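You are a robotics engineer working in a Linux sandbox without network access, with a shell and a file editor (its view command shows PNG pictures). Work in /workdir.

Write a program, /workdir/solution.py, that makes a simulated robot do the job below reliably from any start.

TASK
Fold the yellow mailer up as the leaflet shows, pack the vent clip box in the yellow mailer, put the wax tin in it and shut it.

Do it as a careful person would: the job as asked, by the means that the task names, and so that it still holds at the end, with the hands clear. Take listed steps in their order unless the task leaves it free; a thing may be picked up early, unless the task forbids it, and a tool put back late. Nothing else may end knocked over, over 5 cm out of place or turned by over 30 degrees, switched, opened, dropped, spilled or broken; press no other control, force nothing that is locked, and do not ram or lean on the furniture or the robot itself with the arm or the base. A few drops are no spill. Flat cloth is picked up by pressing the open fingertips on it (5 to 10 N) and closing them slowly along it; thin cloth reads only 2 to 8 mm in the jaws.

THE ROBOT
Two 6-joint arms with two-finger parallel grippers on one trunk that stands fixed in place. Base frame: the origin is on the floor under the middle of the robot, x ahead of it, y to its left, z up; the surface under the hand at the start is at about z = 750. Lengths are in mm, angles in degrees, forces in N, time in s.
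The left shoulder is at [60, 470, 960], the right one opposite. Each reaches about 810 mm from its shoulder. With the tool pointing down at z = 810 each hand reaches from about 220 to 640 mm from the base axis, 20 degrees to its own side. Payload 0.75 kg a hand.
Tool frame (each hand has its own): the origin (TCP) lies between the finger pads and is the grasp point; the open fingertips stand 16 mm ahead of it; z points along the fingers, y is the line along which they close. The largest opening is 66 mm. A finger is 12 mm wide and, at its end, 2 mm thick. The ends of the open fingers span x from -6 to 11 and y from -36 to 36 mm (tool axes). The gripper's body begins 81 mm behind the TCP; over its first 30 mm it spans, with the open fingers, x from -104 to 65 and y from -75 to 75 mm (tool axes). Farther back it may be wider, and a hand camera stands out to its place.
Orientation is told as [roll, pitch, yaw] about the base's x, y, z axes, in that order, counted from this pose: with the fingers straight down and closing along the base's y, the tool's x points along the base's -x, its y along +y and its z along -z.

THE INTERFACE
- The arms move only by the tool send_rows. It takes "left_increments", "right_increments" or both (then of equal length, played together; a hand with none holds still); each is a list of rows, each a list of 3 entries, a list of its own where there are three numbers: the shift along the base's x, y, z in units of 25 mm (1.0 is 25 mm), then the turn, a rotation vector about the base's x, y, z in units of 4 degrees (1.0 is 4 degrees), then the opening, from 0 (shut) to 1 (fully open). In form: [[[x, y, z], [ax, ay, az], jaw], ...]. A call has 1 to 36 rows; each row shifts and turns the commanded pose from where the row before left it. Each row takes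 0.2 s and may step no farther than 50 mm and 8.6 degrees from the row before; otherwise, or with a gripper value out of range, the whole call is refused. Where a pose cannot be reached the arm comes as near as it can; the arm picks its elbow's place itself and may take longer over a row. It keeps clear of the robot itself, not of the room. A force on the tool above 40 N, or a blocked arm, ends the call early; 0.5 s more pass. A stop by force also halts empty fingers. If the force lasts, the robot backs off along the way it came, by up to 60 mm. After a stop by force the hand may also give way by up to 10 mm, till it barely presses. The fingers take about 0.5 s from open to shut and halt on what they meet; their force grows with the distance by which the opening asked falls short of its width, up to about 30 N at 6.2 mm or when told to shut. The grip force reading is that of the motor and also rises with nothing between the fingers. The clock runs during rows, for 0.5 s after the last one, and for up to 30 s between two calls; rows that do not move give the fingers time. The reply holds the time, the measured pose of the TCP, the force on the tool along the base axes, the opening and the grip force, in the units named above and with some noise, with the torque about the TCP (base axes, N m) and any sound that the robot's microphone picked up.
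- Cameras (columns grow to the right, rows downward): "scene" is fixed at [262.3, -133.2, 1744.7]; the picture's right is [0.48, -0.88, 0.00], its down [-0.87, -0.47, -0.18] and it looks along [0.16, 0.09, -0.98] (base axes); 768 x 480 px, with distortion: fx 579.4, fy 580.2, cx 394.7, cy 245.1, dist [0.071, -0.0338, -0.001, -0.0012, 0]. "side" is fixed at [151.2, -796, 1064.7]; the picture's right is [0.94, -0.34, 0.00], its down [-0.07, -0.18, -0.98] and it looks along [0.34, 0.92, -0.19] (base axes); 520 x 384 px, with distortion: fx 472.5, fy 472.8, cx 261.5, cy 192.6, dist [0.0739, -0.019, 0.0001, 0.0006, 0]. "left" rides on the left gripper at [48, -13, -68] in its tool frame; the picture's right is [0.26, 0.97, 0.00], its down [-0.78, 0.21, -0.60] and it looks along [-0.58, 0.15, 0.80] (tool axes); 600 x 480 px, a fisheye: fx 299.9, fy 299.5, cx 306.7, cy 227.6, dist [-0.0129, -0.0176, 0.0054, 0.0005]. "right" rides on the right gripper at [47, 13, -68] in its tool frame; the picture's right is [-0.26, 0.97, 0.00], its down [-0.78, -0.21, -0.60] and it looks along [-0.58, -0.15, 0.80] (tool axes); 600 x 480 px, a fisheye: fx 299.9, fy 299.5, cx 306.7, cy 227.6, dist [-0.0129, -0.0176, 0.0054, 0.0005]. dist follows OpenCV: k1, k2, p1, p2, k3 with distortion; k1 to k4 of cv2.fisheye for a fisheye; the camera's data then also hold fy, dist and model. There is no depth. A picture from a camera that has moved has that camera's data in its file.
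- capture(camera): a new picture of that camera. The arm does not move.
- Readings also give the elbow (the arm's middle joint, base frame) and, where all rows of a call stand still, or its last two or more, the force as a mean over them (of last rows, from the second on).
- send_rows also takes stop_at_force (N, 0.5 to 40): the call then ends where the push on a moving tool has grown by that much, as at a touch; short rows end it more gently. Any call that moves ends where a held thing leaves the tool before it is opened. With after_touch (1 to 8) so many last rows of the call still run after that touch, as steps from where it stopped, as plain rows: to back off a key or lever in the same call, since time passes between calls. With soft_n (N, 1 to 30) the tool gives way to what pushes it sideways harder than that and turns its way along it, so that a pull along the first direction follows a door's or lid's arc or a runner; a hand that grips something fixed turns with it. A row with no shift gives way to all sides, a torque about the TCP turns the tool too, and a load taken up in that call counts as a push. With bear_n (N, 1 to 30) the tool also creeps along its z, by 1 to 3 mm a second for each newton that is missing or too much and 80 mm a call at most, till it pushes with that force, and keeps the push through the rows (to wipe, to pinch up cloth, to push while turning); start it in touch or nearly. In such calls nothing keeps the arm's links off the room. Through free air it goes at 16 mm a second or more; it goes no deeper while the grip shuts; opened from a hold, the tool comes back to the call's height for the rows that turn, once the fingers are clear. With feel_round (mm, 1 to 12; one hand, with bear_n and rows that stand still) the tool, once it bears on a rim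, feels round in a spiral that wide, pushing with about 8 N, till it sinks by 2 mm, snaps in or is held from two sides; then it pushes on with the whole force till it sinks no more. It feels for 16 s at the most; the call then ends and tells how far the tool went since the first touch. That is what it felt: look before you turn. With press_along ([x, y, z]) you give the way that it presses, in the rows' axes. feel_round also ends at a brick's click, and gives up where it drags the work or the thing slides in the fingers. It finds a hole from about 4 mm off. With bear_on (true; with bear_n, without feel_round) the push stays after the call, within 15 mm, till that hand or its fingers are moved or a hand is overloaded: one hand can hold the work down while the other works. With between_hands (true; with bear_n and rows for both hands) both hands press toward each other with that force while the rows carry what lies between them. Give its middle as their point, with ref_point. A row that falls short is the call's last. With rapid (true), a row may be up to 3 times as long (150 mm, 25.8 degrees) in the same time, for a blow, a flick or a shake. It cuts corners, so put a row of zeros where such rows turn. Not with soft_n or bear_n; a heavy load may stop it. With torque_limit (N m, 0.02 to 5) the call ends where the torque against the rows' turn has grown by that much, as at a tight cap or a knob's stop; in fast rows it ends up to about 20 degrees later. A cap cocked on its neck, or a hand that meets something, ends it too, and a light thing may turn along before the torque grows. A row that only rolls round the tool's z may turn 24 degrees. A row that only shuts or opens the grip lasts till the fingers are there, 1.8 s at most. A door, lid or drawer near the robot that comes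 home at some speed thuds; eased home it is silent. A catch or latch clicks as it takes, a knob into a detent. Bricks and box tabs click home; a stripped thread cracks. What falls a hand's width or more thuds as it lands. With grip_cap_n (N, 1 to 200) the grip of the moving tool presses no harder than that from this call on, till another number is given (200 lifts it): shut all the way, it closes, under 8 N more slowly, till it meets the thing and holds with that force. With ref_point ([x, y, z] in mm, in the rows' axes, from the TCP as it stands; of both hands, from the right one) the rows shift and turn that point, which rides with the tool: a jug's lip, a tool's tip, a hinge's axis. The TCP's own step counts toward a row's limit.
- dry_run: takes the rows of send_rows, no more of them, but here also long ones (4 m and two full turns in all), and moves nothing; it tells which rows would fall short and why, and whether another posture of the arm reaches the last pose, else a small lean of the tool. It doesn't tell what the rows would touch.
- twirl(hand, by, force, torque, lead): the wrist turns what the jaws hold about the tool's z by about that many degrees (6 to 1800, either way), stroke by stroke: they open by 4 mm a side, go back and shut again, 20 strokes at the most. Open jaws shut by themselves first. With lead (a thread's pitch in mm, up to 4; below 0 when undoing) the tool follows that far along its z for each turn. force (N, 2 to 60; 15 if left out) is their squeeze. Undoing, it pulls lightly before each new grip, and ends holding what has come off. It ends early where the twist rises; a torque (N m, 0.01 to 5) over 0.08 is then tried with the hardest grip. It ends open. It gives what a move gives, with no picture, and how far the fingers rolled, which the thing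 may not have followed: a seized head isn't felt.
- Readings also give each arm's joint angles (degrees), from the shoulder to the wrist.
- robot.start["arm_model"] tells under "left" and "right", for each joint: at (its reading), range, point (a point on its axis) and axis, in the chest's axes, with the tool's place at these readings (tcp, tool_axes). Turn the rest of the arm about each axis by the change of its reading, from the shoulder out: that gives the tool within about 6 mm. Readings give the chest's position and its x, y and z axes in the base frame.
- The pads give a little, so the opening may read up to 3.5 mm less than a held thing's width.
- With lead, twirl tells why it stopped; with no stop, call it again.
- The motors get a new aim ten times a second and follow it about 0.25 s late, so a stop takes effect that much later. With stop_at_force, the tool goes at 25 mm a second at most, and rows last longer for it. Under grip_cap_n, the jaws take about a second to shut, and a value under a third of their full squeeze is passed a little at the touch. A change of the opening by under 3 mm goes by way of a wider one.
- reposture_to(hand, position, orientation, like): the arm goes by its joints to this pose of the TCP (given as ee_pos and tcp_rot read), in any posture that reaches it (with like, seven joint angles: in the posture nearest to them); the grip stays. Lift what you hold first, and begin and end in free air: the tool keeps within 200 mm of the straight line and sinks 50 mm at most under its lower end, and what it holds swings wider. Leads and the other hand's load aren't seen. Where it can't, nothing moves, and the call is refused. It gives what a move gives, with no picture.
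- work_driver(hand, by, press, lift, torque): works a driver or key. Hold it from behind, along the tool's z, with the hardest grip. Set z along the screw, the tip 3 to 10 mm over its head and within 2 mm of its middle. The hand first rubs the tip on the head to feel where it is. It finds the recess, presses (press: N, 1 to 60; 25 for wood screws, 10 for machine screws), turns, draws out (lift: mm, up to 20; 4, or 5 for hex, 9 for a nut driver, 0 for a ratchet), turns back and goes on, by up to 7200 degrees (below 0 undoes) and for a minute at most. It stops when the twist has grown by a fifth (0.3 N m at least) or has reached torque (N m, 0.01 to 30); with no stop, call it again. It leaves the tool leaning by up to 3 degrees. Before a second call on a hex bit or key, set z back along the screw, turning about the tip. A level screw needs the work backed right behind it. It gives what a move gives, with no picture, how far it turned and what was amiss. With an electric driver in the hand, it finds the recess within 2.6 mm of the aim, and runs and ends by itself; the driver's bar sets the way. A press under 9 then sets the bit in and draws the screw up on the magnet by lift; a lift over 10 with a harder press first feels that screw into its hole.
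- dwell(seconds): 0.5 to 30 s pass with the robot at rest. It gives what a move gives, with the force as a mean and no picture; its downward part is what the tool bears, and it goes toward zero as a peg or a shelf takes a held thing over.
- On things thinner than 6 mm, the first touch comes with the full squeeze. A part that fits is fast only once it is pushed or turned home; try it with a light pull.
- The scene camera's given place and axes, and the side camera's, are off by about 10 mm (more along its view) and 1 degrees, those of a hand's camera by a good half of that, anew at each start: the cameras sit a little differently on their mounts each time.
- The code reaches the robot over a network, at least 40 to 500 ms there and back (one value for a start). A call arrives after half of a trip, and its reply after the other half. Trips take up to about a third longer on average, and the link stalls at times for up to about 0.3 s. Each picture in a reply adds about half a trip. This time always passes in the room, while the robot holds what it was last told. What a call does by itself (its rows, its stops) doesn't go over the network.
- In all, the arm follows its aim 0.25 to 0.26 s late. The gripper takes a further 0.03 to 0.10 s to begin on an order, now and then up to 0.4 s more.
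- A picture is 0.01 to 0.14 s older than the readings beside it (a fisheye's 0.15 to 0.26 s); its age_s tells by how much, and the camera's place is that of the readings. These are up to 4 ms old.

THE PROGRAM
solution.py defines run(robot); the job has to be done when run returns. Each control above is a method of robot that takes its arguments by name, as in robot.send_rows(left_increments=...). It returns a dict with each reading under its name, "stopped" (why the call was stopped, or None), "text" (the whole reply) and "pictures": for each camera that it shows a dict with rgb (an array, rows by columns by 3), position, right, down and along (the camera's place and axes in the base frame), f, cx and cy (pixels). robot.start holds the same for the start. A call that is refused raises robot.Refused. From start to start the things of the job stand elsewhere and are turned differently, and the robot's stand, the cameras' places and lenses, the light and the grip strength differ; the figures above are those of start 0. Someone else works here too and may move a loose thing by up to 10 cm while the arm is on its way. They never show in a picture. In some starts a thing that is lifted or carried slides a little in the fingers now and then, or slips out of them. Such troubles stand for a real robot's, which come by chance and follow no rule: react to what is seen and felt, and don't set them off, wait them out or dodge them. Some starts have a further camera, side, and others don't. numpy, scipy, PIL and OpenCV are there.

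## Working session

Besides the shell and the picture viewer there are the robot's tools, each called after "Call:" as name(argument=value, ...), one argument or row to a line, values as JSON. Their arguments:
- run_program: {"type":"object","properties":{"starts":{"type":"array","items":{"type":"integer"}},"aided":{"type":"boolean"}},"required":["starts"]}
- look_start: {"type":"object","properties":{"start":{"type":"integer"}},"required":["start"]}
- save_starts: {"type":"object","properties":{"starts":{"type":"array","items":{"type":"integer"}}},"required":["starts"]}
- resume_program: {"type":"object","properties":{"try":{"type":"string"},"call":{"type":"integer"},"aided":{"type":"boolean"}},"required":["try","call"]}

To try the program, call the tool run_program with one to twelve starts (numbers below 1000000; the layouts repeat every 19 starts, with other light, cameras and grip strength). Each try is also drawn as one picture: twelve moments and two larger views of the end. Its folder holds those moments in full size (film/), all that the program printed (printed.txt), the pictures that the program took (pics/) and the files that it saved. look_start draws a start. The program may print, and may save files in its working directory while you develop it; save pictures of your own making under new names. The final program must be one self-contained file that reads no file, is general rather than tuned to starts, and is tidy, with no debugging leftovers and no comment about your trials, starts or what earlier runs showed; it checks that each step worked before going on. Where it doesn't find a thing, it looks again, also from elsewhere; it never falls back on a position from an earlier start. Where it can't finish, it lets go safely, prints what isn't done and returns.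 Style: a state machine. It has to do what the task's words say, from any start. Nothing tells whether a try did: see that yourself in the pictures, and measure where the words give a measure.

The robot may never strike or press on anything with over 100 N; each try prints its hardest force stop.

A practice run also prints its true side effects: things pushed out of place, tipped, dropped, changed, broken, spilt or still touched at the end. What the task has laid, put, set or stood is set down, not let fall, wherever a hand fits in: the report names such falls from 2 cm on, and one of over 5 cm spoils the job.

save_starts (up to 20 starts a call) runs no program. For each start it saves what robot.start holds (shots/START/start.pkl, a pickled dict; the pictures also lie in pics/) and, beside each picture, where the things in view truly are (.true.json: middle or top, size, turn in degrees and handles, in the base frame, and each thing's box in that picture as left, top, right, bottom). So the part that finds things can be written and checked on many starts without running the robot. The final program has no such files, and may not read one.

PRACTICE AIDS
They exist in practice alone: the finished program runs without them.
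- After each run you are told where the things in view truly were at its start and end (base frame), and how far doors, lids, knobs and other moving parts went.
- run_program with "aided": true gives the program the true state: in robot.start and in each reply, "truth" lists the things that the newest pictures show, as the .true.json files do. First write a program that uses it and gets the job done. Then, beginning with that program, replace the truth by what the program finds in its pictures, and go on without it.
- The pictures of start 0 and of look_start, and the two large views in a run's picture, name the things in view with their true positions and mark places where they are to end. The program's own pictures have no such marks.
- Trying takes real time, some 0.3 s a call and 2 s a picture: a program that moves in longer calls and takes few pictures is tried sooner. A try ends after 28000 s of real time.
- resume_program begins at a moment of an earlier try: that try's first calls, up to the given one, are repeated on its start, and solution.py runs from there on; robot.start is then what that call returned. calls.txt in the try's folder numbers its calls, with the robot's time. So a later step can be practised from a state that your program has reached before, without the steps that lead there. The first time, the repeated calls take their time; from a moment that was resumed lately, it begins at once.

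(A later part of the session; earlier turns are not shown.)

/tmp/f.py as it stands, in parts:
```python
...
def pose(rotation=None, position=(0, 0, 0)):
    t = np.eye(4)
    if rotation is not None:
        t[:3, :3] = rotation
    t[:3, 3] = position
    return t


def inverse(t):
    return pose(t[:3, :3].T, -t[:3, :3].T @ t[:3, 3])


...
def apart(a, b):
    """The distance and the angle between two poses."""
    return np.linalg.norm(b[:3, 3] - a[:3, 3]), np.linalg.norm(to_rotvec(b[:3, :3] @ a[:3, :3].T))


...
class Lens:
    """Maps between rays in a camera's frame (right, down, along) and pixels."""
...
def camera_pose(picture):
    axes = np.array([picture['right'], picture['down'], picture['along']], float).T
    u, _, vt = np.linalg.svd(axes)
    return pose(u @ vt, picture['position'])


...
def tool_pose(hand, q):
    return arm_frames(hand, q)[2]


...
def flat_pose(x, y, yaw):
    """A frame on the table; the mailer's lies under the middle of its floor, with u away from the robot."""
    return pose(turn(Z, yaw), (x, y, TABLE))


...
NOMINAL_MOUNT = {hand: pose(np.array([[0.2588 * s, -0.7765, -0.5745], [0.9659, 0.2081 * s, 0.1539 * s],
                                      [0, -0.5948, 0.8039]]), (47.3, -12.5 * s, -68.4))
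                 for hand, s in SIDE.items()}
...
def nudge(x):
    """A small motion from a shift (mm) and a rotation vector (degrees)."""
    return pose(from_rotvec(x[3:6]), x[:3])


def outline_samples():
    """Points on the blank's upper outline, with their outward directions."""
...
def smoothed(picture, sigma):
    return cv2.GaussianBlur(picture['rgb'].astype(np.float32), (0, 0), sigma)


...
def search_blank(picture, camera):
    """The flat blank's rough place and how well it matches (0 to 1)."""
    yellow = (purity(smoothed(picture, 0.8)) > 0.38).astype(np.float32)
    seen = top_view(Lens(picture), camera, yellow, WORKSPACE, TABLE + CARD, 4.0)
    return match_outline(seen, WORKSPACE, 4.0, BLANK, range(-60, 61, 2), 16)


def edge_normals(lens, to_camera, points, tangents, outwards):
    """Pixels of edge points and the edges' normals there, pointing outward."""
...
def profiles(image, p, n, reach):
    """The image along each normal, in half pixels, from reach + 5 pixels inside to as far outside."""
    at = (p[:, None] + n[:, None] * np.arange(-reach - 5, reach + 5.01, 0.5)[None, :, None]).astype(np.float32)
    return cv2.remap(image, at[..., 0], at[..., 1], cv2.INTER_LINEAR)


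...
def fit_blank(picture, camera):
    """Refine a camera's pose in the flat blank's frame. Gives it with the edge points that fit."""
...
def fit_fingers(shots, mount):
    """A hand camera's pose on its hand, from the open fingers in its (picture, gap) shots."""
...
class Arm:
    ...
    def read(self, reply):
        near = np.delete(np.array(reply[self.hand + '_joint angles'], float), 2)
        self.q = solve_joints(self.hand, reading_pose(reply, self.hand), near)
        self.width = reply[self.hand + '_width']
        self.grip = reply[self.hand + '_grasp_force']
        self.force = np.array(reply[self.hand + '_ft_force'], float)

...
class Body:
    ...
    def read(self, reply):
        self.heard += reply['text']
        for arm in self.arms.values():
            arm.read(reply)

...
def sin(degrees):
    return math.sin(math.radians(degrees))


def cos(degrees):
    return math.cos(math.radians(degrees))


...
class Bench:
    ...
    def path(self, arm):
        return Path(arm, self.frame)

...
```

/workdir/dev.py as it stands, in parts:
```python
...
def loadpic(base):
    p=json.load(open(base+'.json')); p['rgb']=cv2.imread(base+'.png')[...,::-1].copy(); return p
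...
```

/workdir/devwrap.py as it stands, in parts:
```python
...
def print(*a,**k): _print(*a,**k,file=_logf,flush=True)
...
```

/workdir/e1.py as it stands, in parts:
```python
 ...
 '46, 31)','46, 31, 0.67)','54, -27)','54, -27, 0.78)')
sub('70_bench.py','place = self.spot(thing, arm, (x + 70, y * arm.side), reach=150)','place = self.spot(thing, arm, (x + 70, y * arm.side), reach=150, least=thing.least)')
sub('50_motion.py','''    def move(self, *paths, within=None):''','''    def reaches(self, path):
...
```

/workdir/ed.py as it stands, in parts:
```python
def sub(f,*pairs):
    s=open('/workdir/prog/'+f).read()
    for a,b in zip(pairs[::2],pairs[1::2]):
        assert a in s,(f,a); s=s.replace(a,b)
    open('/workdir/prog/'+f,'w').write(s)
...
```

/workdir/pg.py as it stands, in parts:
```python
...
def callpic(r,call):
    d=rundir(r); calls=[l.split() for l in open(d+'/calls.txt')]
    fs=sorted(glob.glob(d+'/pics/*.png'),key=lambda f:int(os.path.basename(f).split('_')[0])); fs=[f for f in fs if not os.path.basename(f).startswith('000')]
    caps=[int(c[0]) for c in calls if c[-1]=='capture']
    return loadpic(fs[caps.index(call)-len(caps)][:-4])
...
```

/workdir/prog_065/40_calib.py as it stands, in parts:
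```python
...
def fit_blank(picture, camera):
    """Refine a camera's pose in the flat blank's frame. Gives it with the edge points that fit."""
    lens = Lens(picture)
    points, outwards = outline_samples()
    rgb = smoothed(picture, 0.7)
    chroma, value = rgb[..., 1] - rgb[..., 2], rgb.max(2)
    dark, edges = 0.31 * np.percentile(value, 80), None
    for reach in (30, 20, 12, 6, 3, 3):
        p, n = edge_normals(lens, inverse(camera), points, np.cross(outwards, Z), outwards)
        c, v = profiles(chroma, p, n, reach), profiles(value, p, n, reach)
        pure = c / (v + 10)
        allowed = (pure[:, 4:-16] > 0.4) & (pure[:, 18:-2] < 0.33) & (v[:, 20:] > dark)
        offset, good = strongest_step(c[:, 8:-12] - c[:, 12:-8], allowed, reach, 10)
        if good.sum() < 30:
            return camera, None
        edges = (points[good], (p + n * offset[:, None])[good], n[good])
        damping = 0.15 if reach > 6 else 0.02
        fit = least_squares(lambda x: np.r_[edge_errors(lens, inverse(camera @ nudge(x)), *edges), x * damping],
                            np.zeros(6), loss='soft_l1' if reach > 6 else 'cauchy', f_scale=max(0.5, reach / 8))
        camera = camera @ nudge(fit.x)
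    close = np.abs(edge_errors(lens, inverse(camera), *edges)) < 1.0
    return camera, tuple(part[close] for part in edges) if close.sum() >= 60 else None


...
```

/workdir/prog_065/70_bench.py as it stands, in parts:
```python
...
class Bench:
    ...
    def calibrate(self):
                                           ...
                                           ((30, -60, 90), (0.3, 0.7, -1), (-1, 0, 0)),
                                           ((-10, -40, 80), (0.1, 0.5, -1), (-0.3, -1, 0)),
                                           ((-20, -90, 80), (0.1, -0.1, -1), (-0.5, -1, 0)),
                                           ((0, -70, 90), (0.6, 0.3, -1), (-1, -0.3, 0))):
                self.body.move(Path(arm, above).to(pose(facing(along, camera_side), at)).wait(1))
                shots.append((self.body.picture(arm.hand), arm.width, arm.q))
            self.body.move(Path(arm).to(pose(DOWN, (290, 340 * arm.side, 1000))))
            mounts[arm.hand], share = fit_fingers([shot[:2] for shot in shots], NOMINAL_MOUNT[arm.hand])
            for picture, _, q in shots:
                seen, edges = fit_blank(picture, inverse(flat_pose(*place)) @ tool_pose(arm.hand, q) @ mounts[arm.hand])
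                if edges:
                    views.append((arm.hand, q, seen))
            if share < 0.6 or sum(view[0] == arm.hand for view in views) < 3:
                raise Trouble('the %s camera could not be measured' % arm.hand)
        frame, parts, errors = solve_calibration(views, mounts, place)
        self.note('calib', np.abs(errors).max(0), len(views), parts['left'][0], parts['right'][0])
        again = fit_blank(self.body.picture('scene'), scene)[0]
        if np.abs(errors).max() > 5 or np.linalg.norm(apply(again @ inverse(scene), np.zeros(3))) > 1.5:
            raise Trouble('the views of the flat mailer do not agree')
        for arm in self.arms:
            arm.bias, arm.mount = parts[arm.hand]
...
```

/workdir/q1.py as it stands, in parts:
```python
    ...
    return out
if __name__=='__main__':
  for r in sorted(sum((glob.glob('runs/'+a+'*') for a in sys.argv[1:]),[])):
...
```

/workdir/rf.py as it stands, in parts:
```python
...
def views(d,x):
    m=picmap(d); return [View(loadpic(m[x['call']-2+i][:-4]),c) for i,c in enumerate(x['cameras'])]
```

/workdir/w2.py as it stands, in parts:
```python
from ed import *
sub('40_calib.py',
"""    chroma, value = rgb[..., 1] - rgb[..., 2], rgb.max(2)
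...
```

```bash
cd /workdir && cat > q2.py <<'EOF'
# purity in/outside the blank in the calibration shots, and how many edges fit_blank keeps
exec(open('pg.py').read())
import sys
np.set_printoptions(precision=2,suppress=True,linewidth=200)
def groups(r):
    fs=sorted(glob.glob(r+'/pics/*.png'),key=lambda f:int(os.path.basename(f).split('_')[0]))[:110]
    fs=[f for f in fs if not os.path.basename(f).startswith('000')]
    out=[]; cur=[]; scene=None
    for f in fs:
        h=os.path.basename(f)[:-4].split('_')[1]
        if h=='scene': scene=f; cur=[]; continue
        if cur and not cur[-1].endswith(h+'.png'): cur=[]
        cur.append(f)
        if len(cur)==5: out.append((h,scene,cur)); cur=[]
    return out
def stats(pic,cam):
    lens=Lens(pic); points,outs=outline_samples(); rgb=smoothed(pic,.7); pu=(rgb[...,1]-rgb[...,2])/(rgb.max(2)+10)
    p,n=edge_normals(lens,inverse(cam),points,np.cross(outs,Z),outs); pr=profiles(pu,p,n,3); v=profiles(rgb.max(2),p,n,3)
    ok=(v.min(1)>0.31*np.percentile(rgb.max(2),80))
    return np.median(pr[ok,0]),np.median(pr[ok,-1]),ok.sum()
if __name__=='__main__':
  for r in sorted(sum((glob.glob('runs/'+a+'*') for a in sys.argv[1:]),[])):
    for h,scene,g in groups(r):
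        sp=loadpic(scene[:-4]); place,score=search_blank(sp,camera_pose(sp))
        if score<.8: continue
        shots=[(loadpic(f[:-4]),65.8) for f in g]
        m,sh=fit_fingers(shots,NOMINAL_MOUNT[h])
        o='%s %s %s sh %.2f '%(r[5:],h[0],os.path.basename(g[0])[:3],sh)
        for pic,_ in shots:
            c0=inverse(flat_pose(*place))@camera_pose(pic)
            c,e=fit_blank(pic,c0); a,b,k=stats(pic,c)
            o+='| %3d %.2f %.2f %2.0fmm %1.0f° '%(len(e[0]) if e else 0,a,b,*apart(c,c0))
        print(o)
EOF
python3 q2.py 069 061_start118
```

```text
061_start118 l 004 sh 0.99 | 212 0.52 0.20 19mm 2° | 132 0.52 0.20 23mm 3° | 131 0.52 0.19 28mm 3° | 185 0.52 0.20 24mm 2° | 173 0.52 0.20 25mm 3° 
061_start118 r 018 sh 0.99 | 204 0.52 0.20 21mm 2° | 182 0.52 0.19 21mm 2° | 199 0.51 0.19 14mm 2° | 202 0.51 0.19 16mm 1° | 205 0.52 0.19 21mm 2° 
061_start118 l 036 sh 0.99 | 215 0.52 0.20 20mm 2° | 134 0.52 0.20 23mm 3° | 130 0.52 0.19 28mm 3° | 183 0.52 0.20 24mm 2° | 177 0.52 0.20 24mm 2° 
061_start118 r 050 sh 0.99 | 219 0.52 0.20 21mm 2° | 181 0.52 0.19 21mm 2° | 197 0.53 0.19 14mm 2° | 199 0.51 0.19 16mm 1° | 204 0.51 0.19 21mm 2° 
061_start118 l 068 sh 0.99 | 213 0.52 0.20 20mm 2° | 137 0.52 0.20 23mm 3° | 127 0.52 0.19 28mm 3° | 185 0.52 0.20 24mm 2° | 175 0.52 0.20 24mm 2° 
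061_start118 r 082 sh 0.99 | 214 0.52 0.20 21mm 2° | 180 0.51 0.19 21mm 2° | 198 0.51 0.19 15mm 2° | 199 0.51 0.19 16mm 1° | 207 0.51 0.19 21mm 2° 
069_start209 l 004 sh 0.98 | 202 0.49 0.14 23mm 4° | 137 0.50 0.14 18mm 4° | 157 0.49 0.13 22mm 4° | 163 0.49 0.14 23mm 4° | 179 0.49 0.14 15mm 4° 
069_start209 r 019 sh 0.98 | 194 0.50 0.15 20mm 5° | 146 0.49 0.15 15mm 6° | 174 0.50 0.15 22mm 6° | 172 0.49 0.15 25mm 5° | 160 0.50 0.15 18mm 5° 
069_start210 l 004 sh 0.99 | 225 0.50 0.21 54mm 2° |   0 0.21 0.22 323mm 88° |   0 0.48 0.21 59mm 13° | 223 0.50 0.21 54mm 2° |   0 0.50 0.21 166mm 21° 
069_start210 l 021 sh 0.99 | 224 0.51 0.21 54mm 2° |   0 0.51 0.22 118mm 21° |   0 0.48 0.21 53mm 11° | 221 0.50 0.21 54mm 2° |   0 0.48 0.21 117mm 22° 
069_start210 l 038 sh 0.99 | 224 0.50 0.21 54mm 2° |   0 0.21 0.21 304mm 61° |   0 0.48 0.21 58mm 13° | 223 0.50 0.21 54mm 2° |   0 0.21 0.20 87mm 6° 
069_start210 l 055 sh 1.00 | 222 0.50 0.21 52mm 2° |   0 0.50 0.21 133mm 25° | 133 0.50 0.20 53mm 1° | 223 0.50 0.21 52mm 2° |   0 0.48 0.21 116mm 23° 
069_start210 r 070 sh 0.96 |   0 0.50 0.21  1mm 5° |   0 0.50 0.21 94mm 17° | 191 0.50 0.19 45mm 1° |  67 0.49 0.20 60mm 10° | 217 0.50 0.20 45mm 1° 
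069_start211 l 004 sh 0.96 | 197 0.50 0.19 22mm 5° | 122 0.51 0.19 21mm 3° | 150 0.50 0.19 18mm 2° | 165 0.50 0.19 18mm 5° | 167 0.50 0.19 22mm 3° 
069_start211 r 019 sh 0.98 | 206 0.51 0.20  8mm 3° | 137 0.51 0.20  5mm 3° | 164 0.51 0.20  9mm 3° | 183 0.51 0.20 10mm 3° | 177 0.51 0.20  5mm 3° 
069_start212 l 004 sh 0.98 | 202 0.50 0.18 16mm 7° | 151 0.51 0.19 17mm 7° | 143 0.50 0.18  8mm 7° | 192 0.50 0.18  5mm 8° | 169 0.50 0.18 17mm 8° 
069_start212 r 019 sh 0.96 | 203 0.50 0.18 16mm 2° | 116 0.51 0.18 14mm 3° | 172 0.50 0.18  8mm 3° | 195 0.50 0.18 11mm 2° | 192 0.50 0.18 11mm 3° 
069_start213 l 004 sh 0.99 | 216 0.51 0.17 23mm 2° | 150 0.51 0.17 18mm 2° | 116 0.50 0.16 26mm 2° | 201 0.51 0.17 29mm 2° | 174 0.51 0.16 22mm 2° 
069_start213 r 019 sh 0.94 | 215 0.52 0.18 36mm 2° | 181 0.52 0.18 37mm 3° | 196 0.52 0.17 38mm 2° | 185 0.52 0.17 39mm 1° | 217 0.52 0.18 40mm 2° 
069_start214 l 004 sh 0.98 | 192 0.49 0.17  7mm 1° | 115 0.49 0.17  8mm 2° | 165 0.48 0.16  8mm 1° | 193 0.48 0.17  8mm 1° | 186 0.48 0.17  7mm 1° 
069_start214 r 019 sh 0.98 | 209 0.51 0.15 11mm 3° | 145 0.51 0.15 12mm 3° | 160 0.50 0.14 10mm 2° | 198 0.51 0.14  6mm 3° | 180 0.51 0.15  9mm 3° 
069_start215 l 004 sh 0.90 | 200 0.50 0.15 44mm 4° |  63 0.50 0.35 79mm 12° | 177 0.49 0.14 40mm 5° | 190 0.49 0.14 41mm 5° | 167 0.50 0.14 48mm 5° 
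069_start215 r 019 sh 0.98 | 209 0.49 0.15 45mm 4° |   0 0.48 0.15 114mm 24° | 131 0.48 0.14 36mm 4° | 160 0.49 0.15 40mm 3° | 172 0.49 0.14 47mm 4° 
069_start216 l 004 sh 0.99 | 225 0.50 0.15 30mm 2° | 129 0.50 0.15 33mm 2° | 144 0.50 0.15 32mm 2° | 194 0.50 0.16 28mm 2° | 189 0.50 0.15 32mm 2° 
069_start216 r 019 sh 0.98 | 213 0.48 0.16 23mm 3° | 153 0.48 0.17 24mm 3° | 187 0.48 0.16 26mm 3° | 189 0.47 0.16 25mm 2° | 186 0.48 0.16 22mm 3° 
069_start217 l 005 sh 0.98 | 228 0.50 0.18 18mm 1° | 172 0.50 0.18 18mm 2° | 188 0.50 0.17 15mm 2° | 194 0.49 0.17 15mm 2° | 206 0.50 0.17 16mm 2° 
069_start217 r 019 sh 0.99 | 223 0.53 0.13 18mm 2° | 132 0.53 0.13 18mm 2° | 140 0.52 0.12 15mm 2° | 168 0.53 0.13 16mm 2° | 187 0.53 0.13 19mm 2° 
069_start218 l 004 sh 0.99 | 189 0.51 0.17 15mm 2° | 137 0.51 0.17  9mm 1° | 142 0.50 0.17 20mm 1° | 196 0.50 0.17 21mm 2° | 191 0.50 0.17 11mm 1° 
069_start218 r 019 sh 0.96 | 225 0.51 0.19 31mm 2° | 158 0.51 0.19 31mm 3° | 153 0.51 0.19 23mm 3° | 207 0.51 0.19 24mm 2° | 204 0.51 0.19 30mm 2° 
```

```bash
cd /workdir && head -12 runs/061_start118/printed.txt | cut -c1-220; grep -h "While finding" runs/*/printed.txt | sort | uniq -c; grep -l "While finding" runs/*/printed.txt; grep -h calib runs/0[56]*/printed.txt | cut -c1-110 | sort -u | head -70; nproc
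```

```text
While finding the mailer: the right camera could not be measured.
While finding the mailer: the right camera could not be measured.
While packing the vent clip box: the vent clip box is no longer where it was.
The mailer is folded, packed and shut.
      3 While finding the mailer: the left camera could not be measured.
      2 While finding the mailer: the right camera could not be measured.
runs/061_start118/printed.txt
runs/069_start210/printed.txt
2
```

```bash
cd /workdir && cat > q3.py <<'EOF'
exec(open('q2.py').read().split("if __name__")[0])
from multiprocessing import Pool
def count(f): return len(f[1][0]) if f[1] else 0
def multi(pic,c,step=40):
    return max((fit_blank(pic,pose(None,(x,y,0))@c) for x in (0,-step,step) for y in (0,-step,step)),key=count)
def job(a):
    r,h,scene,g=a; rng=np.random.default_rng(len(r)+int(r[-3:])); out=[]
    sp=loadpic(scene[:-4]); place,score=search_blank(sp,camera_pose(sp))
    for k,f in enumerate(g):
        pic=loadpic(f[:-4]); c0=inverse(flat_pose(*place))@camera_pose(pic)
        t=time.time(); ref=multi(pic,c0); dt=time.time()-t
        row=[k,count(ref),dt]
        for mag in (40,60,80):
            a=rng.uniform(0,6.28); w=rng.normal(size=3); w*=5/np.linalg.norm(w)
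            c=pose(None,(mag*np.cos(a),mag*np.sin(a),rng.normal()*8))@ref[0]@nudge(np.r_[0,0,0,w])
            for fn in (fit_blank,multi):
                f_=fn(pic,c); ok=apart(f_[0],ref[0])[0]<2
                row+=[ok,0 if ok else count(f_)]
        out.append(row)
    return out
jobs=[]
for r in sorted(glob.glob('runs/069*')):
    seen=set()
    for h,scene,g in groups(r):
        if h not in seen: seen.add(h); jobs.append((r,h,scene,g))
cv2.setNumThreads(1)
with Pool(4) as p: R=np.array(sum(p.map(job,jobs),[]),float)
print('ref count min by view',[R[R[:,0]==k,1].min() for k in range(5)],'time',R[:,2].mean())
for k in range(5): print(k,'ok share (single,multi)x(40,60,80)',R[R[:,0]==k][:,3::2].mean(0),'worst wrong count',R[R[:,0]==k][:,4::2].max(0))
EOF
time OMP_NUM_THREADS=1 python3 q3.py
```

```text
ref count min by view [np.float64(189.0), np.float64(118.0), np.float64(116.0), np.float64(160.0), np.float64(161.0)] time 2.511016135215759
0 ok share (single,multi)x(40,60,80) [0.4  1.   0.3  1.   0.1  0.85] worst wrong count [ 62.   0.   0.   0.  74. 137.]
1 ok share (single,multi)x(40,60,80) [0.7  1.   0.25 0.9  0.   0.6 ] worst wrong count [ 0.  0. 79.  0. 61. 66.]
2 ok share (single,multi)x(40,60,80) [0.65 1.   0.4  0.95 0.15 0.8 ] worst wrong count [ 60.   0. 149.   0.   0.  65.]
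3 ok share (single,multi)x(40,60,80) [0.8 1.  0.4 1.  0.3 0.9] worst wrong count [114.   0. 139.   0.   0. 103.]
4 ok share (single,multi)x(40,60,80) [0.7  1.   0.55 1.   0.15 1.  ] worst wrong count [ 0.  0. 81.  0. 85.  0.]
real	5m2.374s
user	9m55.731s
sys	0m0.480s
```

```bash
cd /workdir && ls final_*.py; diff <(sed -n '/^def fit_fingers/,/^def solve_calib/p' final_061.py) <(sed -n '/^def fit_fingers/,/^def solve_calib/p' final_069.py); diff <(sed -n '/def calibrate/,/def expect/p' final_061.py) <(sed -n '/def calibrate/,/def expect/p' final_069.py); diff <(sed -n '/^def fit_blank/,/^FINGER_X/p' final_061.py) <(sed -n '/^def fit_blank/,/^FINGER_X/p' final_069.py); cat > q4.py <<'EOF'
exec(open('q2.py').read().split("if __name__")[0])
from multiprocessing import Pool
def count(f): return len(f[1][0]) if f[1] else 0
def multi(pic,c,step=40):
    return max((fit_blank(pic,pose(None,(x,y,0))@c) for x in (0,-step,step) for y in (0,-step,step)),key=count)
def job(a):
    r,h,scene,g=a
    sp=loadpic(scene[:-4]); place,score=search_blank(sp,camera_pose(sp)); fr=flat_pose(*place)
    sc=fit_blank(sp,inverse(fr)@camera_pose(sp))
    o='%s %s scene %.2f %d %2.0fmm %.1f°'%(r[5:],h[0],score,count(sc),*apart(sc[0],inverse(fr)@camera_pose(sp)))
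    for k,f in enumerate(g):
        pic=loadpic(f[:-4]); c0=inverse(fr)@camera_pose(pic)
        ref=(multi if k==0 else fit_blank)(pic,c0)
        o+='| %3d %2.0fmm %1.0f° '%(count(ref),*apart(ref[0],c0))
        if ref[1]: fr=camera_pose(pic)@inverse(ref[0])
    return o
jobs=[]
for r in sorted(glob.glob('runs/069*')+glob.glob('runs/061*')):
    seen=set()
    for h,scene,g in groups(r):
        if h not in seen: seen.add(h); jobs.append((r,h,scene,g))
cv2.setNumThreads(1)
with Pool(2) as p: print('\n'.join(p.map(job,jobs)))
EOF
time OMP_NUM_THREADS=1 python3 q4.py
```

```text
final_061.py
final_069.py
5c5
<     x = np.zeros(6)
---
>     dark, x = 0.36 * np.percentile(values, 80), np.zeros(6)
13c13
<             allowed = (v[:, :-20] < 62) & (v[:, 2:-18] < 62)
---
>             allowed = (v[:, :-20] < dark) & (v[:, 2:-18] < dark)
7c7
<     edges = None
---
>     dark, edges = 0.31 * np.percentile(value, 80), None
12c12
<         allowed = (pure[:, 4:-16] > 0.4) & (pure[:, 18:-2] < 0.33) & (v[:, 20:] > 60)
---
>         allowed = (pure[:, 4:-16] > 0.4) & (pure[:, 18:-2] < 0.33) & (v[:, 20:] > dark)
061_start114 l scene 0.94 343 19mm 1.0°| 212  8mm 3° | 139  4mm 1° | 155  5mm 0° | 177  4mm 2° | 183  5mm 1° 
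061_start114 r scene 0.94 343 19mm 1.0°| 206 13mm 6° | 162 13mm 2° | 192 12mm 0° | 202  7mm 1° | 181 11mm 1° 
061_start115 l scene 0.96 344 19mm 1.3°| 211 22mm 2° | 136  6mm 2° | 136 12mm 1° | 192  9mm 2° | 170 11mm 3° 
061_start115 r scene 0.96 344 19mm 1.3°| 190 18mm 0° | 140  3mm 0° | 166  9mm 0° | 207  2mm 0° | 195  5mm 0° 
061_start116 l scene 0.97 342 15mm 0.5°| 211 23mm 4° | 126  8mm 4° | 157  4mm 2° | 177  5mm 3° | 172 12mm 5° 
061_start116 r scene 0.97 342 15mm 0.5°| 226 12mm 3° | 151  7mm 0° | 196 10mm 1° | 191  5mm 0° | 200 10mm 1° 
061_start118 l scene 0.96 339 20mm 1.0°| 213 19mm 2° | 132 10mm 1° | 131  6mm 1° | 185  7mm 0° | 173  4mm 1° 
061_start118 r scene 0.96 339 20mm 1.0°| 206 21mm 2° | 182  3mm 1° | 198  8mm 0° | 202  4mm 1° | 207  7mm 1° 
061_start122 l scene 0.97 342 17mm 1.0°| 199  8mm 3° | 173  3mm 0° | 184  2mm 0° | 214  2mm 1° | 188  3mm 1° 
061_start122 r scene 0.97 342 17mm 1.0°| 205  6mm 4° | 123  6mm 0° | 140  3mm 1° | 169  5mm 1° | 178  4mm 2° 
061_start123 l scene 0.97 337 22mm 1.2°| 197 24mm 2° | 129  6mm 2° | 143  4mm 1° | 198  4mm 1° | 192  4mm 2° 
061_start123 r scene 0.97 337 22mm 1.2°| 228 30mm 3° | 155  6mm 1° | 183  7mm 1° | 211  4mm 1° | 207  6mm 1° 
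061_start125 l scene 0.94 344 35mm 2.0°| 213  6mm 5° | 126 14mm 1° | 158 10mm 0° | 183  7mm 1° | 187  6mm 1° 
061_start125 r scene 0.94 344 35mm 2.0°| 227 15mm 4° | 130  9mm 2° | 181 12mm 2° | 194  7mm 2° | 180 11mm 2° 
061_start128 l scene 0.96 340 29mm 1.4°| 235 23mm 2° | 144  8mm 2° | 166  3mm 1° | 202  6mm 1° | 194  7mm 2° 
061_start128 r scene 0.96 340 29mm 1.4°| 226 24mm 5° | 140  6mm 1° | 164  5mm 1° | 210  3mm 2° | 201  5mm 1° 
061_start129 l scene 0.93 343 33mm 1.4°| 228 13mm 6° | 135  7mm 2° | 124  7mm 1° | 190  5mm 3° | 173 10mm 3° 
061_start129 r scene 0.93 343 33mm 1.4°| 214 19mm 2° | 182  3mm 2° | 199  4mm 1° | 203  2mm 2° | 185  3mm 2° 
061_start131 l scene 0.96 343 34mm 1.2°| 197 11mm 4° | 126 10mm 2° | 139  5mm 2° | 178  8mm 2° | 171  8mm 1° 
061_start131 r scene 0.96 343 34mm 1.2°| 216 14mm 2° | 144  3mm 2° | 165 13mm 1° | 189  4mm 2° | 165  8mm 2° 
061_start132 l scene 0.95 342 32mm 1.7°| 231 15mm 4° | 137  9mm 2° | 169  4mm 1° | 196  3mm 2° | 219  3mm 1° 
061_start132 r scene 0.95 342 32mm 1.7°| 224 19mm 2° | 143  5mm 1° | 159  5mm 1° | 182  2mm 0° | 187  4mm 1° 
069_start209 l scene 0.97 342 17mm 0.7°| 202 23mm 4° | 135  7mm 1° | 156  6mm 1° | 163  9mm 1° | 178  8mm 1° 
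069_start209 r scene 0.97 342 17mm 0.7°| 194 20mm 5° | 145 11mm 2° | 175  6mm 1° | 172  5mm 1° | 161  7mm 1° 
069_start210 l scene 0.96 342 49mm 2.1°| 225 54mm 2° | 166  7mm 3° | 133  2mm 1° | 223  5mm 2° | 203  6mm 2° 
069_start210 r scene 0.96 342 48mm 2.1°| 228 49mm 1° | 191  3mm 0° | 192  4mm 1° | 204  3mm 0° | 217  3mm 1° 
069_start211 l scene 0.96 342 22mm 0.8°| 198 22mm 5° | 123 11mm 3° | 151  3mm 1° | 165  8mm 3° | 167 12mm 3° 
069_start211 r scene 0.96 342 22mm 0.8°| 206  8mm 3° | 137  7mm 0° | 165  3mm 1° | 183  3mm 0° | 177  5mm 1° 
069_start212 l scene 0.96 334 33mm 1.3°| 202 16mm 7° | 150 15mm 1° | 143 10mm 2° | 192  6mm 1° | 168 14mm 3° 
069_start212 r scene 0.96 334 33mm 1.3°| 203 16mm 2° | 116  5mm 1° | 172  9mm 1° | 194  5mm 0° | 192  6mm 1° 
069_start213 l scene 0.96 344 29mm 1.8°| 217 23mm 2° | 150 11mm 1° | 115 12mm 0° | 201  8mm 1° | 175 12mm 0° 
069_start213 r scene 0.96 344 29mm 1.8°| 216 36mm 2° | 180  5mm 1° | 197  7mm 1° | 185  5mm 1° | 217  6mm 1° 
069_start214 l scene 0.97 344 23mm 1.4°| 192  7mm 1° | 115  3mm 1° | 165  1mm 1° | 193  1mm 1° | 186  2mm 1° 
069_start214 r scene 0.97 344 23mm 1.4°| 210 11mm 3° | 145  7mm 2° | 160  2mm 1° | 198  5mm 2° | 180  6mm 1° 
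069_start215 l scene 0.95 328 63mm 2.4°| 200 44mm 4° | 144 11mm 1° | 177  4mm 1° | 216  6mm 1° | 165  8mm 1° 
069_start215 r scene 0.95 328 63mm 2.4°| 210 45mm 4° | 132  8mm 1° | 131 10mm 1° | 159  5mm 1° | 172  9mm 1° 
069_start216 l scene 0.97 341 36mm 1.8°| 225 30mm 2° | 128  9mm 1° | 143  5mm 1° | 194  9mm 0° | 189  8mm 1° 
069_start216 r scene 0.97 341 36mm 1.8°| 213 23mm 3° | 153  5mm 1° | 186  8mm 0° | 188  3mm 1° | 187  5mm 1° 
069_start217 l scene 0.96 344 17mm 1.1°| 229 18mm 1° | 171  4mm 0° | 187  5mm 0° | 193  4mm 1° | 208  6mm 1° 
069_start217 r scene 0.96 344 17mm 1.1°| 223 18mm 2° | 133  5mm 0° | 141  4mm 0° | 168  3mm 1° | 186  6mm 1° 
069_start218 l scene 0.95 342 19mm 1.2°| 189 15mm 2° | 137  7mm 2° | 142 12mm 1° | 196  7mm 1° | 191 12mm 2° 
069_start218 r scene 0.95 342 19mm 1.2°| 227 31mm 2° | 157  3mm 0° | 151 10mm 0° | 208  3mm 1° | 205  7mm 1° 
real	0m53.353s
user	1m33.872s
sys	0m0.876s
```

```bash
cd /workdir && cat > e70.py <<'EOF'
from ed import *
sub('40_calib.py', """    return camera, tuple(part[close] for part in edges) if close.sum() >= 60 else None
""", """    return camera, tuple(part[close] for part in edges) if close.sum() >= 90 else None


def locate_blank(picture, camera):
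    \"\"\"As fit_blank, for a camera pose that may be several centimetres off.\"\"\"
    fits = [fit_blank(picture, pose(None, (x, y, 0)) @ camera) for x in (0, -40, 40) for y in (0, -40, 40)]
    return max(fits, key=lambda fit: len(fit[1][0]) if fit[1] else 0)
""")
sub('70_bench.py', """            for picture, _, q in shots:
                seen, edges = fit_blank(picture, inverse(flat_pose(*place)) @ tool_pose(arm.hand, q) @ mounts[arm.hand])
                if edges:
                    views.append((arm.hand, q, seen))
""", """            frame, fitter = flat_pose(*place), locate_blank
            for picture, _, q in shots:
                camera = tool_pose(arm.hand, q) @ mounts[arm.hand]
                seen, edges = fitter(picture, inverse(frame) @ camera)
                if edges:
                    views.append((arm.hand, q, seen))
                    frame = camera @ inverse(seen)
                fitter = fit_blank if edges else locate_blank
""")
EOF
cat ed.py; PYTHONPATH=. python3 e70.py; grep -n "fit_blank\|locate_blank" prog/*.py; cat prog/80_job.py
```

```text
def sub(f,*pairs):
    s=open('/workdir/prog/'+f).read()
    for a,b in zip(pairs[::2],pairs[1::2]):
        assert a in s,(f,a); s=s.replace(a,b)
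    open('/workdir/prog/'+f,'w').write(s)
def between(f,a,b,new):
    s=open('/workdir/prog/'+f).read(); i=s.index(a); j=s.index(b,i) if b else len(s)
    open('/workdir/prog/'+f,'w').write(s[:i]+new+s[j:])
prog/40_calib.py:110:def fit_blank(picture, camera):
prog/40_calib.py:134:def locate_blank(picture, camera):
prog/40_calib.py:135:    """As fit_blank, for a camera pose that may be several centimetres off."""
prog/40_calib.py:136:    fits = [fit_blank(picture, pose(None, (x, y, 0)) @ camera) for x in (0, -40, 40) for y in (0, -40, 40)]
prog/70_bench.py:38:            camera, edges = fit_blank(picture, inverse(flat_pose(*place)) @ camera_pose(picture))
prog/70_bench.py:59:            frame, fitter = flat_pose(*place), locate_blank
prog/70_bench.py:66:                fitter = fit_blank if edges else locate_blank
prog/70_bench.py:71:        again = fit_blank(self.body.picture('scene'), scene)[0]


# ---------------------------------------------------------------- the job as a state machine

# The room on the table that the hands need round the mailer while they fold it.
HAND_ROOM = np.array(mirrored([(-130, 260), (-45, 360), (25, 360), (90, 265), (130, 200), (175, 150), (255, 100)]))
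STEPS = {'survey': 'finding the mailer', 'make_room': 'making room', 'place_blank': 'placing the blank',
         'lift_front': 'creasing the front wall', 'lift_back': 'creasing the back wall',
         'stand_front': 'standing the front wall up', 'stand_back': 'standing the back wall up',
         'right_ears': 'folding the right ears', 'left_ears': 'folding the left ears',
         'left_side': 'folding the left side', 'right_side': 'folding the right side',
         'pack_box': 'packing the vent clip box', 'pack_tin': 'packing the wax tin',
         'right_wing': 'folding the right wing', 'left_wing': 'folding the left wing',
         'fold_tuck': 'folding the tuck', 'reopen_lid': 'opening the lid for a new try',
         'shut_lid': 'shutting the lid', 'retire': 'taking the hands away'}


class Job(Packer):
    """Each state does a step, checks it and returns the next state, or itself for another try."""
    TRIES = 6

    def __init__(self, robot):
        super().__init__(robot)
        self.state, self.tries, self.upset = 'survey', Counter(), False
        self.places = {}

    def run(self):
        while self.state != 'done':
            self.tries[self.state] += 1
            if self.tries[self.state] > self.TRIES:
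                return self.give_up()
            self.enter()
            try:
                if self.upset:
                    self.recover()
                self.state = getattr(self, self.state)()
            except Trouble as trouble:
                print('While %s: %s.' % (STEPS[self.state], trouble))
                self.upset = True
        print('The mailer is folded, packed and shut.')

    def enter(self): pass

    def get_clear(self):
        """From wherever a step broke off: set down what is carried, let go and take the hands clear."""
        if self.frame is None:
            return self.park()
        if self.carried:
            self.put_back()
        for arm in self.arms:
            if arm.hand not in self.holding:
                self.back_off(arm)
                self.body.unwind(arm)
                self.rest(arm)
        for hand in reversed(list(self.holding)):       # the hand that took hold first holds on till last
            self.let_go(self.body.arms[hand])

    def recover(self):
        self.get_clear()
        if self.frame is not None:
            self.slack.update({name: 25 for name in self.slack if name not in self.locked})
            self.look()
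        self.upset = False

    def give_up(self):
        try:
            self.get_clear()
        except Trouble as trouble:
            print('While letting go: %s.' % trouble)
        names = list(STEPS)
        print('Not done: %s.' % ', '.join(STEPS[name] for name in names[names.index(self.state):]))

    def survey(self):
        self.calibrate()
        return 'make_room'

    def needed_room(self, *frames):
        """For each cell of the table, its distance from where the hands work and the blank lies at these frames."""
        shapes = [(self.home, HAND_ROOM)] + [(frame, BLANK) for frame in frames]
        outlines = [apply(frame, np.c_[shape, np.zeros(len(shape))]) for frame, shape in shapes]
        return self.table.distance(self.table.covered(outlines))

    def set_aside(self, thing, place, needed):
        """Move a thing to a free spot behind the mailer on its own side."""
        table = self.table
        others = [other.corners(flat_pose(*at)) for other, at in self.places.items() if other is not thing]
        room = np.minimum(needed - 10, table.distance(~table.bare | table.covered(others)) - 12)
        spots = np.argwhere(room > thing.radius - 6) * table.CELL + (WORKSPACE[0], WORKSPACE[2])
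        if not len(spots):
            raise Trouble('there is no room for the %s' % thing.name)
        best = apply(self.home, (205, 215 * np.sign(place[1]), 0))[:2]
        spot = spots[np.linalg.norm(spots - best, axis=1).argmin()]
        self.note('aside', thing.name, place, spot)
        self.move_aside(thing, place, spot)

    def make_room(self):
        """Set the two things aside where the blank or the hands would run into them."""
        needed = self.needed_room(*(between(self.frame, self.home, t) for t in np.linspace(0, 1, 12)))
        self.places = {thing: self.find(thing) for thing in (BOX, TIN)}
        for thing, place in self.places.items():
            self.table.bare |= self.table.covered([thing.corners(flat_pose(*place), 1.4)]) > 0
        for thing, place in self.places.items():
            if needed[tuple(self.table.cells(place))] < thing.radius:
                self.set_aside(thing, place, needed)
                return 'make_room'
        return 'place_blank'

    def misplaced(self):
        return (np.abs(flat_place(inverse(self.home) @ self.frame)) > (2.8, 12, 1.8)).any()

    def place_blank(self):
        self.drag_blank()
        self.look()
        return 'place_blank' if self.misplaced() else 'lift_front'

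    def lift_front(self):
        self.hook_front(3 + 2 * self.tries['lift_front'])
        self.rest(self.right)
        self.look()
        if self.angles['front'] > 20:
            return 'lift_back'
        self.let_go(self.left)
        self.look()
        return 'place_blank' if self.misplaced() else 'lift_front'

    def lift_back(self):
        self.crease_back()
        self.look()
        if self.angles['back'] > 25:
            return 'stand_front'
        self.let_go(self.left)
        return 'lift_back'

    def stand_front(self):
        self.hold_flap(self.left, 29)
        self.bend_front(144 + 2 * self.tries['stand_front'])
        self.rest(self.right)
        self.look()
        return 'stand_back' if self.angles['front'] > 72 else 'stand_front'

    def stand_back(self):
        self.hold_flap(self.left, 29)
        self.bend_back(144 + 2 * self.tries['stand_back'])
        self.rest(self.right)
        self.look()
        return 'right_ears' if self.angles['back'] > 70 else 'stand_back'

    def ears_in(self, arm):
        def standing_out():
            return [wall for wall in ('front', 'back') if self.angles['%s %s ear' % (arm.hand, wall)] < 76]

        self.hold_flap(self.other(arm), 23)
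        if arm.hand in self.holding:
            self.let_go(arm)
        if standing_out():
            self.fold_ear(arm, standing_out()[0])
        self.rest(arm)
        self.look()
        return not standing_out()

    def right_ears(self):
        return 'left_ears' if self.ears_in(self.right) else 'right_ears'

    def left_ears(self):
        return 'left_side' if self.ears_in(self.left) else 'left_ears'

    def side_up(self, arm):
        """Whether this side stands doubled; it then holds its ears and both walls fast."""
        outer, top, inner = (self.angles[arm.hand + part] for part in (' outer', ' top', ' inner'))
        if abs(outer - 90) > 14 or top + inner < 150:
            return False
        fixed = {**side_angles(arm.hand, *DOUBLED), arm.hand + ' front ear': 90, arm.hand + ' back ear': 90}
        self.angles.update(fixed)
        self.slack = {name: slack for name, slack in self.slack.items() if name not in fixed}
        self.slack.update(front=3, back=3)
        self.locked = ('front', 'back')
        return True

    def left_side(self):
        if self.side_up(self.left):
            return 'right_side'
        if self.holding:
            self.let_go(self.right)
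            self.look()
        if not self.is_raised('left'):
            self.raise_flap(self.left)
            self.look()
            return 'left_side'
        self.clamp_ears(self.right)
        self.roll_side(self.left)
        self.let_go(*self.arms)
        self.expect({'right front ear': 85, 'right back ear': 85}, 8)
        self.expect({'front': 84, 'back': 82}, 8)
        self.look()
        return 'left_side'

    def right_side(self):
        if self.side_up(self.right):
            return 'pack_box'
        self.hold_side(self.left)
        if not self.is_raised('right'):
            self.get_under_flap(self.right)
        self.bear_on_side(self.left)
        self.roll_side(self.right)
        self.let_go(*self.arms)
        self.look()
        return 'right_side'

    def keep_in_place(self, back):
        """The mailer creeps as it is worked on. If it has gone far, slide it to so many mm behind its place."""
        goal = moved((back, 0, 0), self.home)
        if not self.holding and (np.abs(flat_place(inverse(goal) @ self.frame)) > (18, 25, 9)).any():
            self.slide_box(goal)
            self.look()

    def make_way(self, thing, place):
        """Slide the mailer away from a thing that lies too near to it, and set the thing aside."""
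        if self.is_crowded(thing, place, self.frame):
            goals = [moved((0, -distance * self.arm_for(place).side, 0), self.home) for distance in (40, 70, 100, 120)]
            clear = next((k for k in range(3) if not self.is_crowded(thing, place, goals[k])), 2)
            self.slide_box(goals[clear + 1])
            self.look()
        self.set_aside(thing, place, self.needed_room(self.home))

    def pack(self, thing):
        place = self.find(thing)
        if self.is_crowded(thing, place, self.home) or self.is_crowded(thing, place, self.frame):
            self.make_way(thing, place)
            return False
        if not self.is_inside(place):
            self.keep_in_place(0)
        place = self.put_in(thing, place)
        self.look()
        if place is None:
            return False
        corners = thing.corners(inverse(self.frame) @ flat_pose(*place))
        self.note('packed', self.in_mailer(place))
        return corners[:, 0].min() > -39 and np.abs(corners[:, 1]).max() < 74

    def pack_box(self):
        return 'pack_tin' if self.pack(BOX) else 'pack_box'

    def pack_tin(self):
        return 'right_wing' if self.pack(TIN) else 'pack_tin'

    def wing_in(self, arm):
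        name = arm.hand + ' wing'
        if self.angles[name] < 80:
            self.keep_in_place(15)
            self.hold_lid(self.other(arm))
            self.look()
            self.fold_wing(arm)
            self.rest(arm)
            self.look()
        return self.angles[name] >= 80

    def right_wing(self):
        if not self.wing_in(self.right):
            return 'right_wing'
        self.let_go(self.left)
        self.look()
        return 'left_wing'

    def left_wing(self):
        return 'fold_tuck' if self.wing_in(self.left) else 'left_wing'

    def fold_tuck(self):
        if self.angles['tuck'] > 35:
            return 'shut_lid'
        self.keep_in_place(15)
        self.hold_lid(self.right)
        self.crease_tuck(self.right)
        self.rest(self.right)
        self.look()
        return 'fold_tuck'

    def is_shut(self):
        return self.angles['lid'] > 85.5 and self.lid_angle() > 83 and self.angles['front'] > 86

    def shut_lid(self):
        if self.is_shut():
            return 'retire'
        if 20 < self.lid_angle() < 60:      # only beyond this can the tuck be behind the front wall
            return 'reopen_lid'
        self.keep_in_place(15)
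        self.hold_box(self.left, 22)
        if self.lid_angle() < 60:
            self.enter_tuck(self.right)
        self.press_lid(self.right)
        self.let_go(*self.arms, place=LID_VIEW)
        self.look()
        return 'retire' if self.is_shut() else 'shut_lid'

    def reopen_lid(self):
        self.keep_in_place(26)
        self.hold_box(self.left, 27)
        self.expect({'lid': self.angles['lid']})
        self.look()
        self.raise_lid(self.right)
        self.let_go(*self.arms)
        self.look()
        return 'shut_lid'

    def retire(self):
        self.park()
        return 'done'


def run(robot):
    Job(robot).run()
```

```bash
cd /workdir && python3 final.py && cp solution.py final_070.py && diff final_069.py final_070.py
```

```text
dupes []
2299 lines
423c423,429
<     return camera, tuple(part[close] for part in edges) if close.sum() >= 60 else None
---
>     return camera, tuple(part[close] for part in edges) if close.sum() >= 90 else None
> 
> 
> def locate_blank(picture, camera):
>     """As fit_blank, for a camera pose that may be several centimetres off."""
>     fits = [fit_blank(picture, pose(None, (x, y, 0)) @ camera) for x in (0, -40, 40) for y in (0, -40, 40)]
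>     return max(fits, key=lambda fit: len(fit[1][0]) if fit[1] else 0)
1284a1291
>             frame, fitter = flat_pose(*place), locate_blank
1286c1293,1294
<                 seen, edges = fit_blank(picture, inverse(flat_pose(*place)) @ tool_pose(arm.hand, q) @ mounts[arm.hand])
---
>                 camera = tool_pose(arm.hand, q) @ mounts[arm.hand]
>                 seen, edges = fitter(picture, inverse(frame) @ camera)
1288a1297,1298
>                     frame = camera @ inverse(seen)
>                 fitter = fit_blank if edges else locate_blank
```

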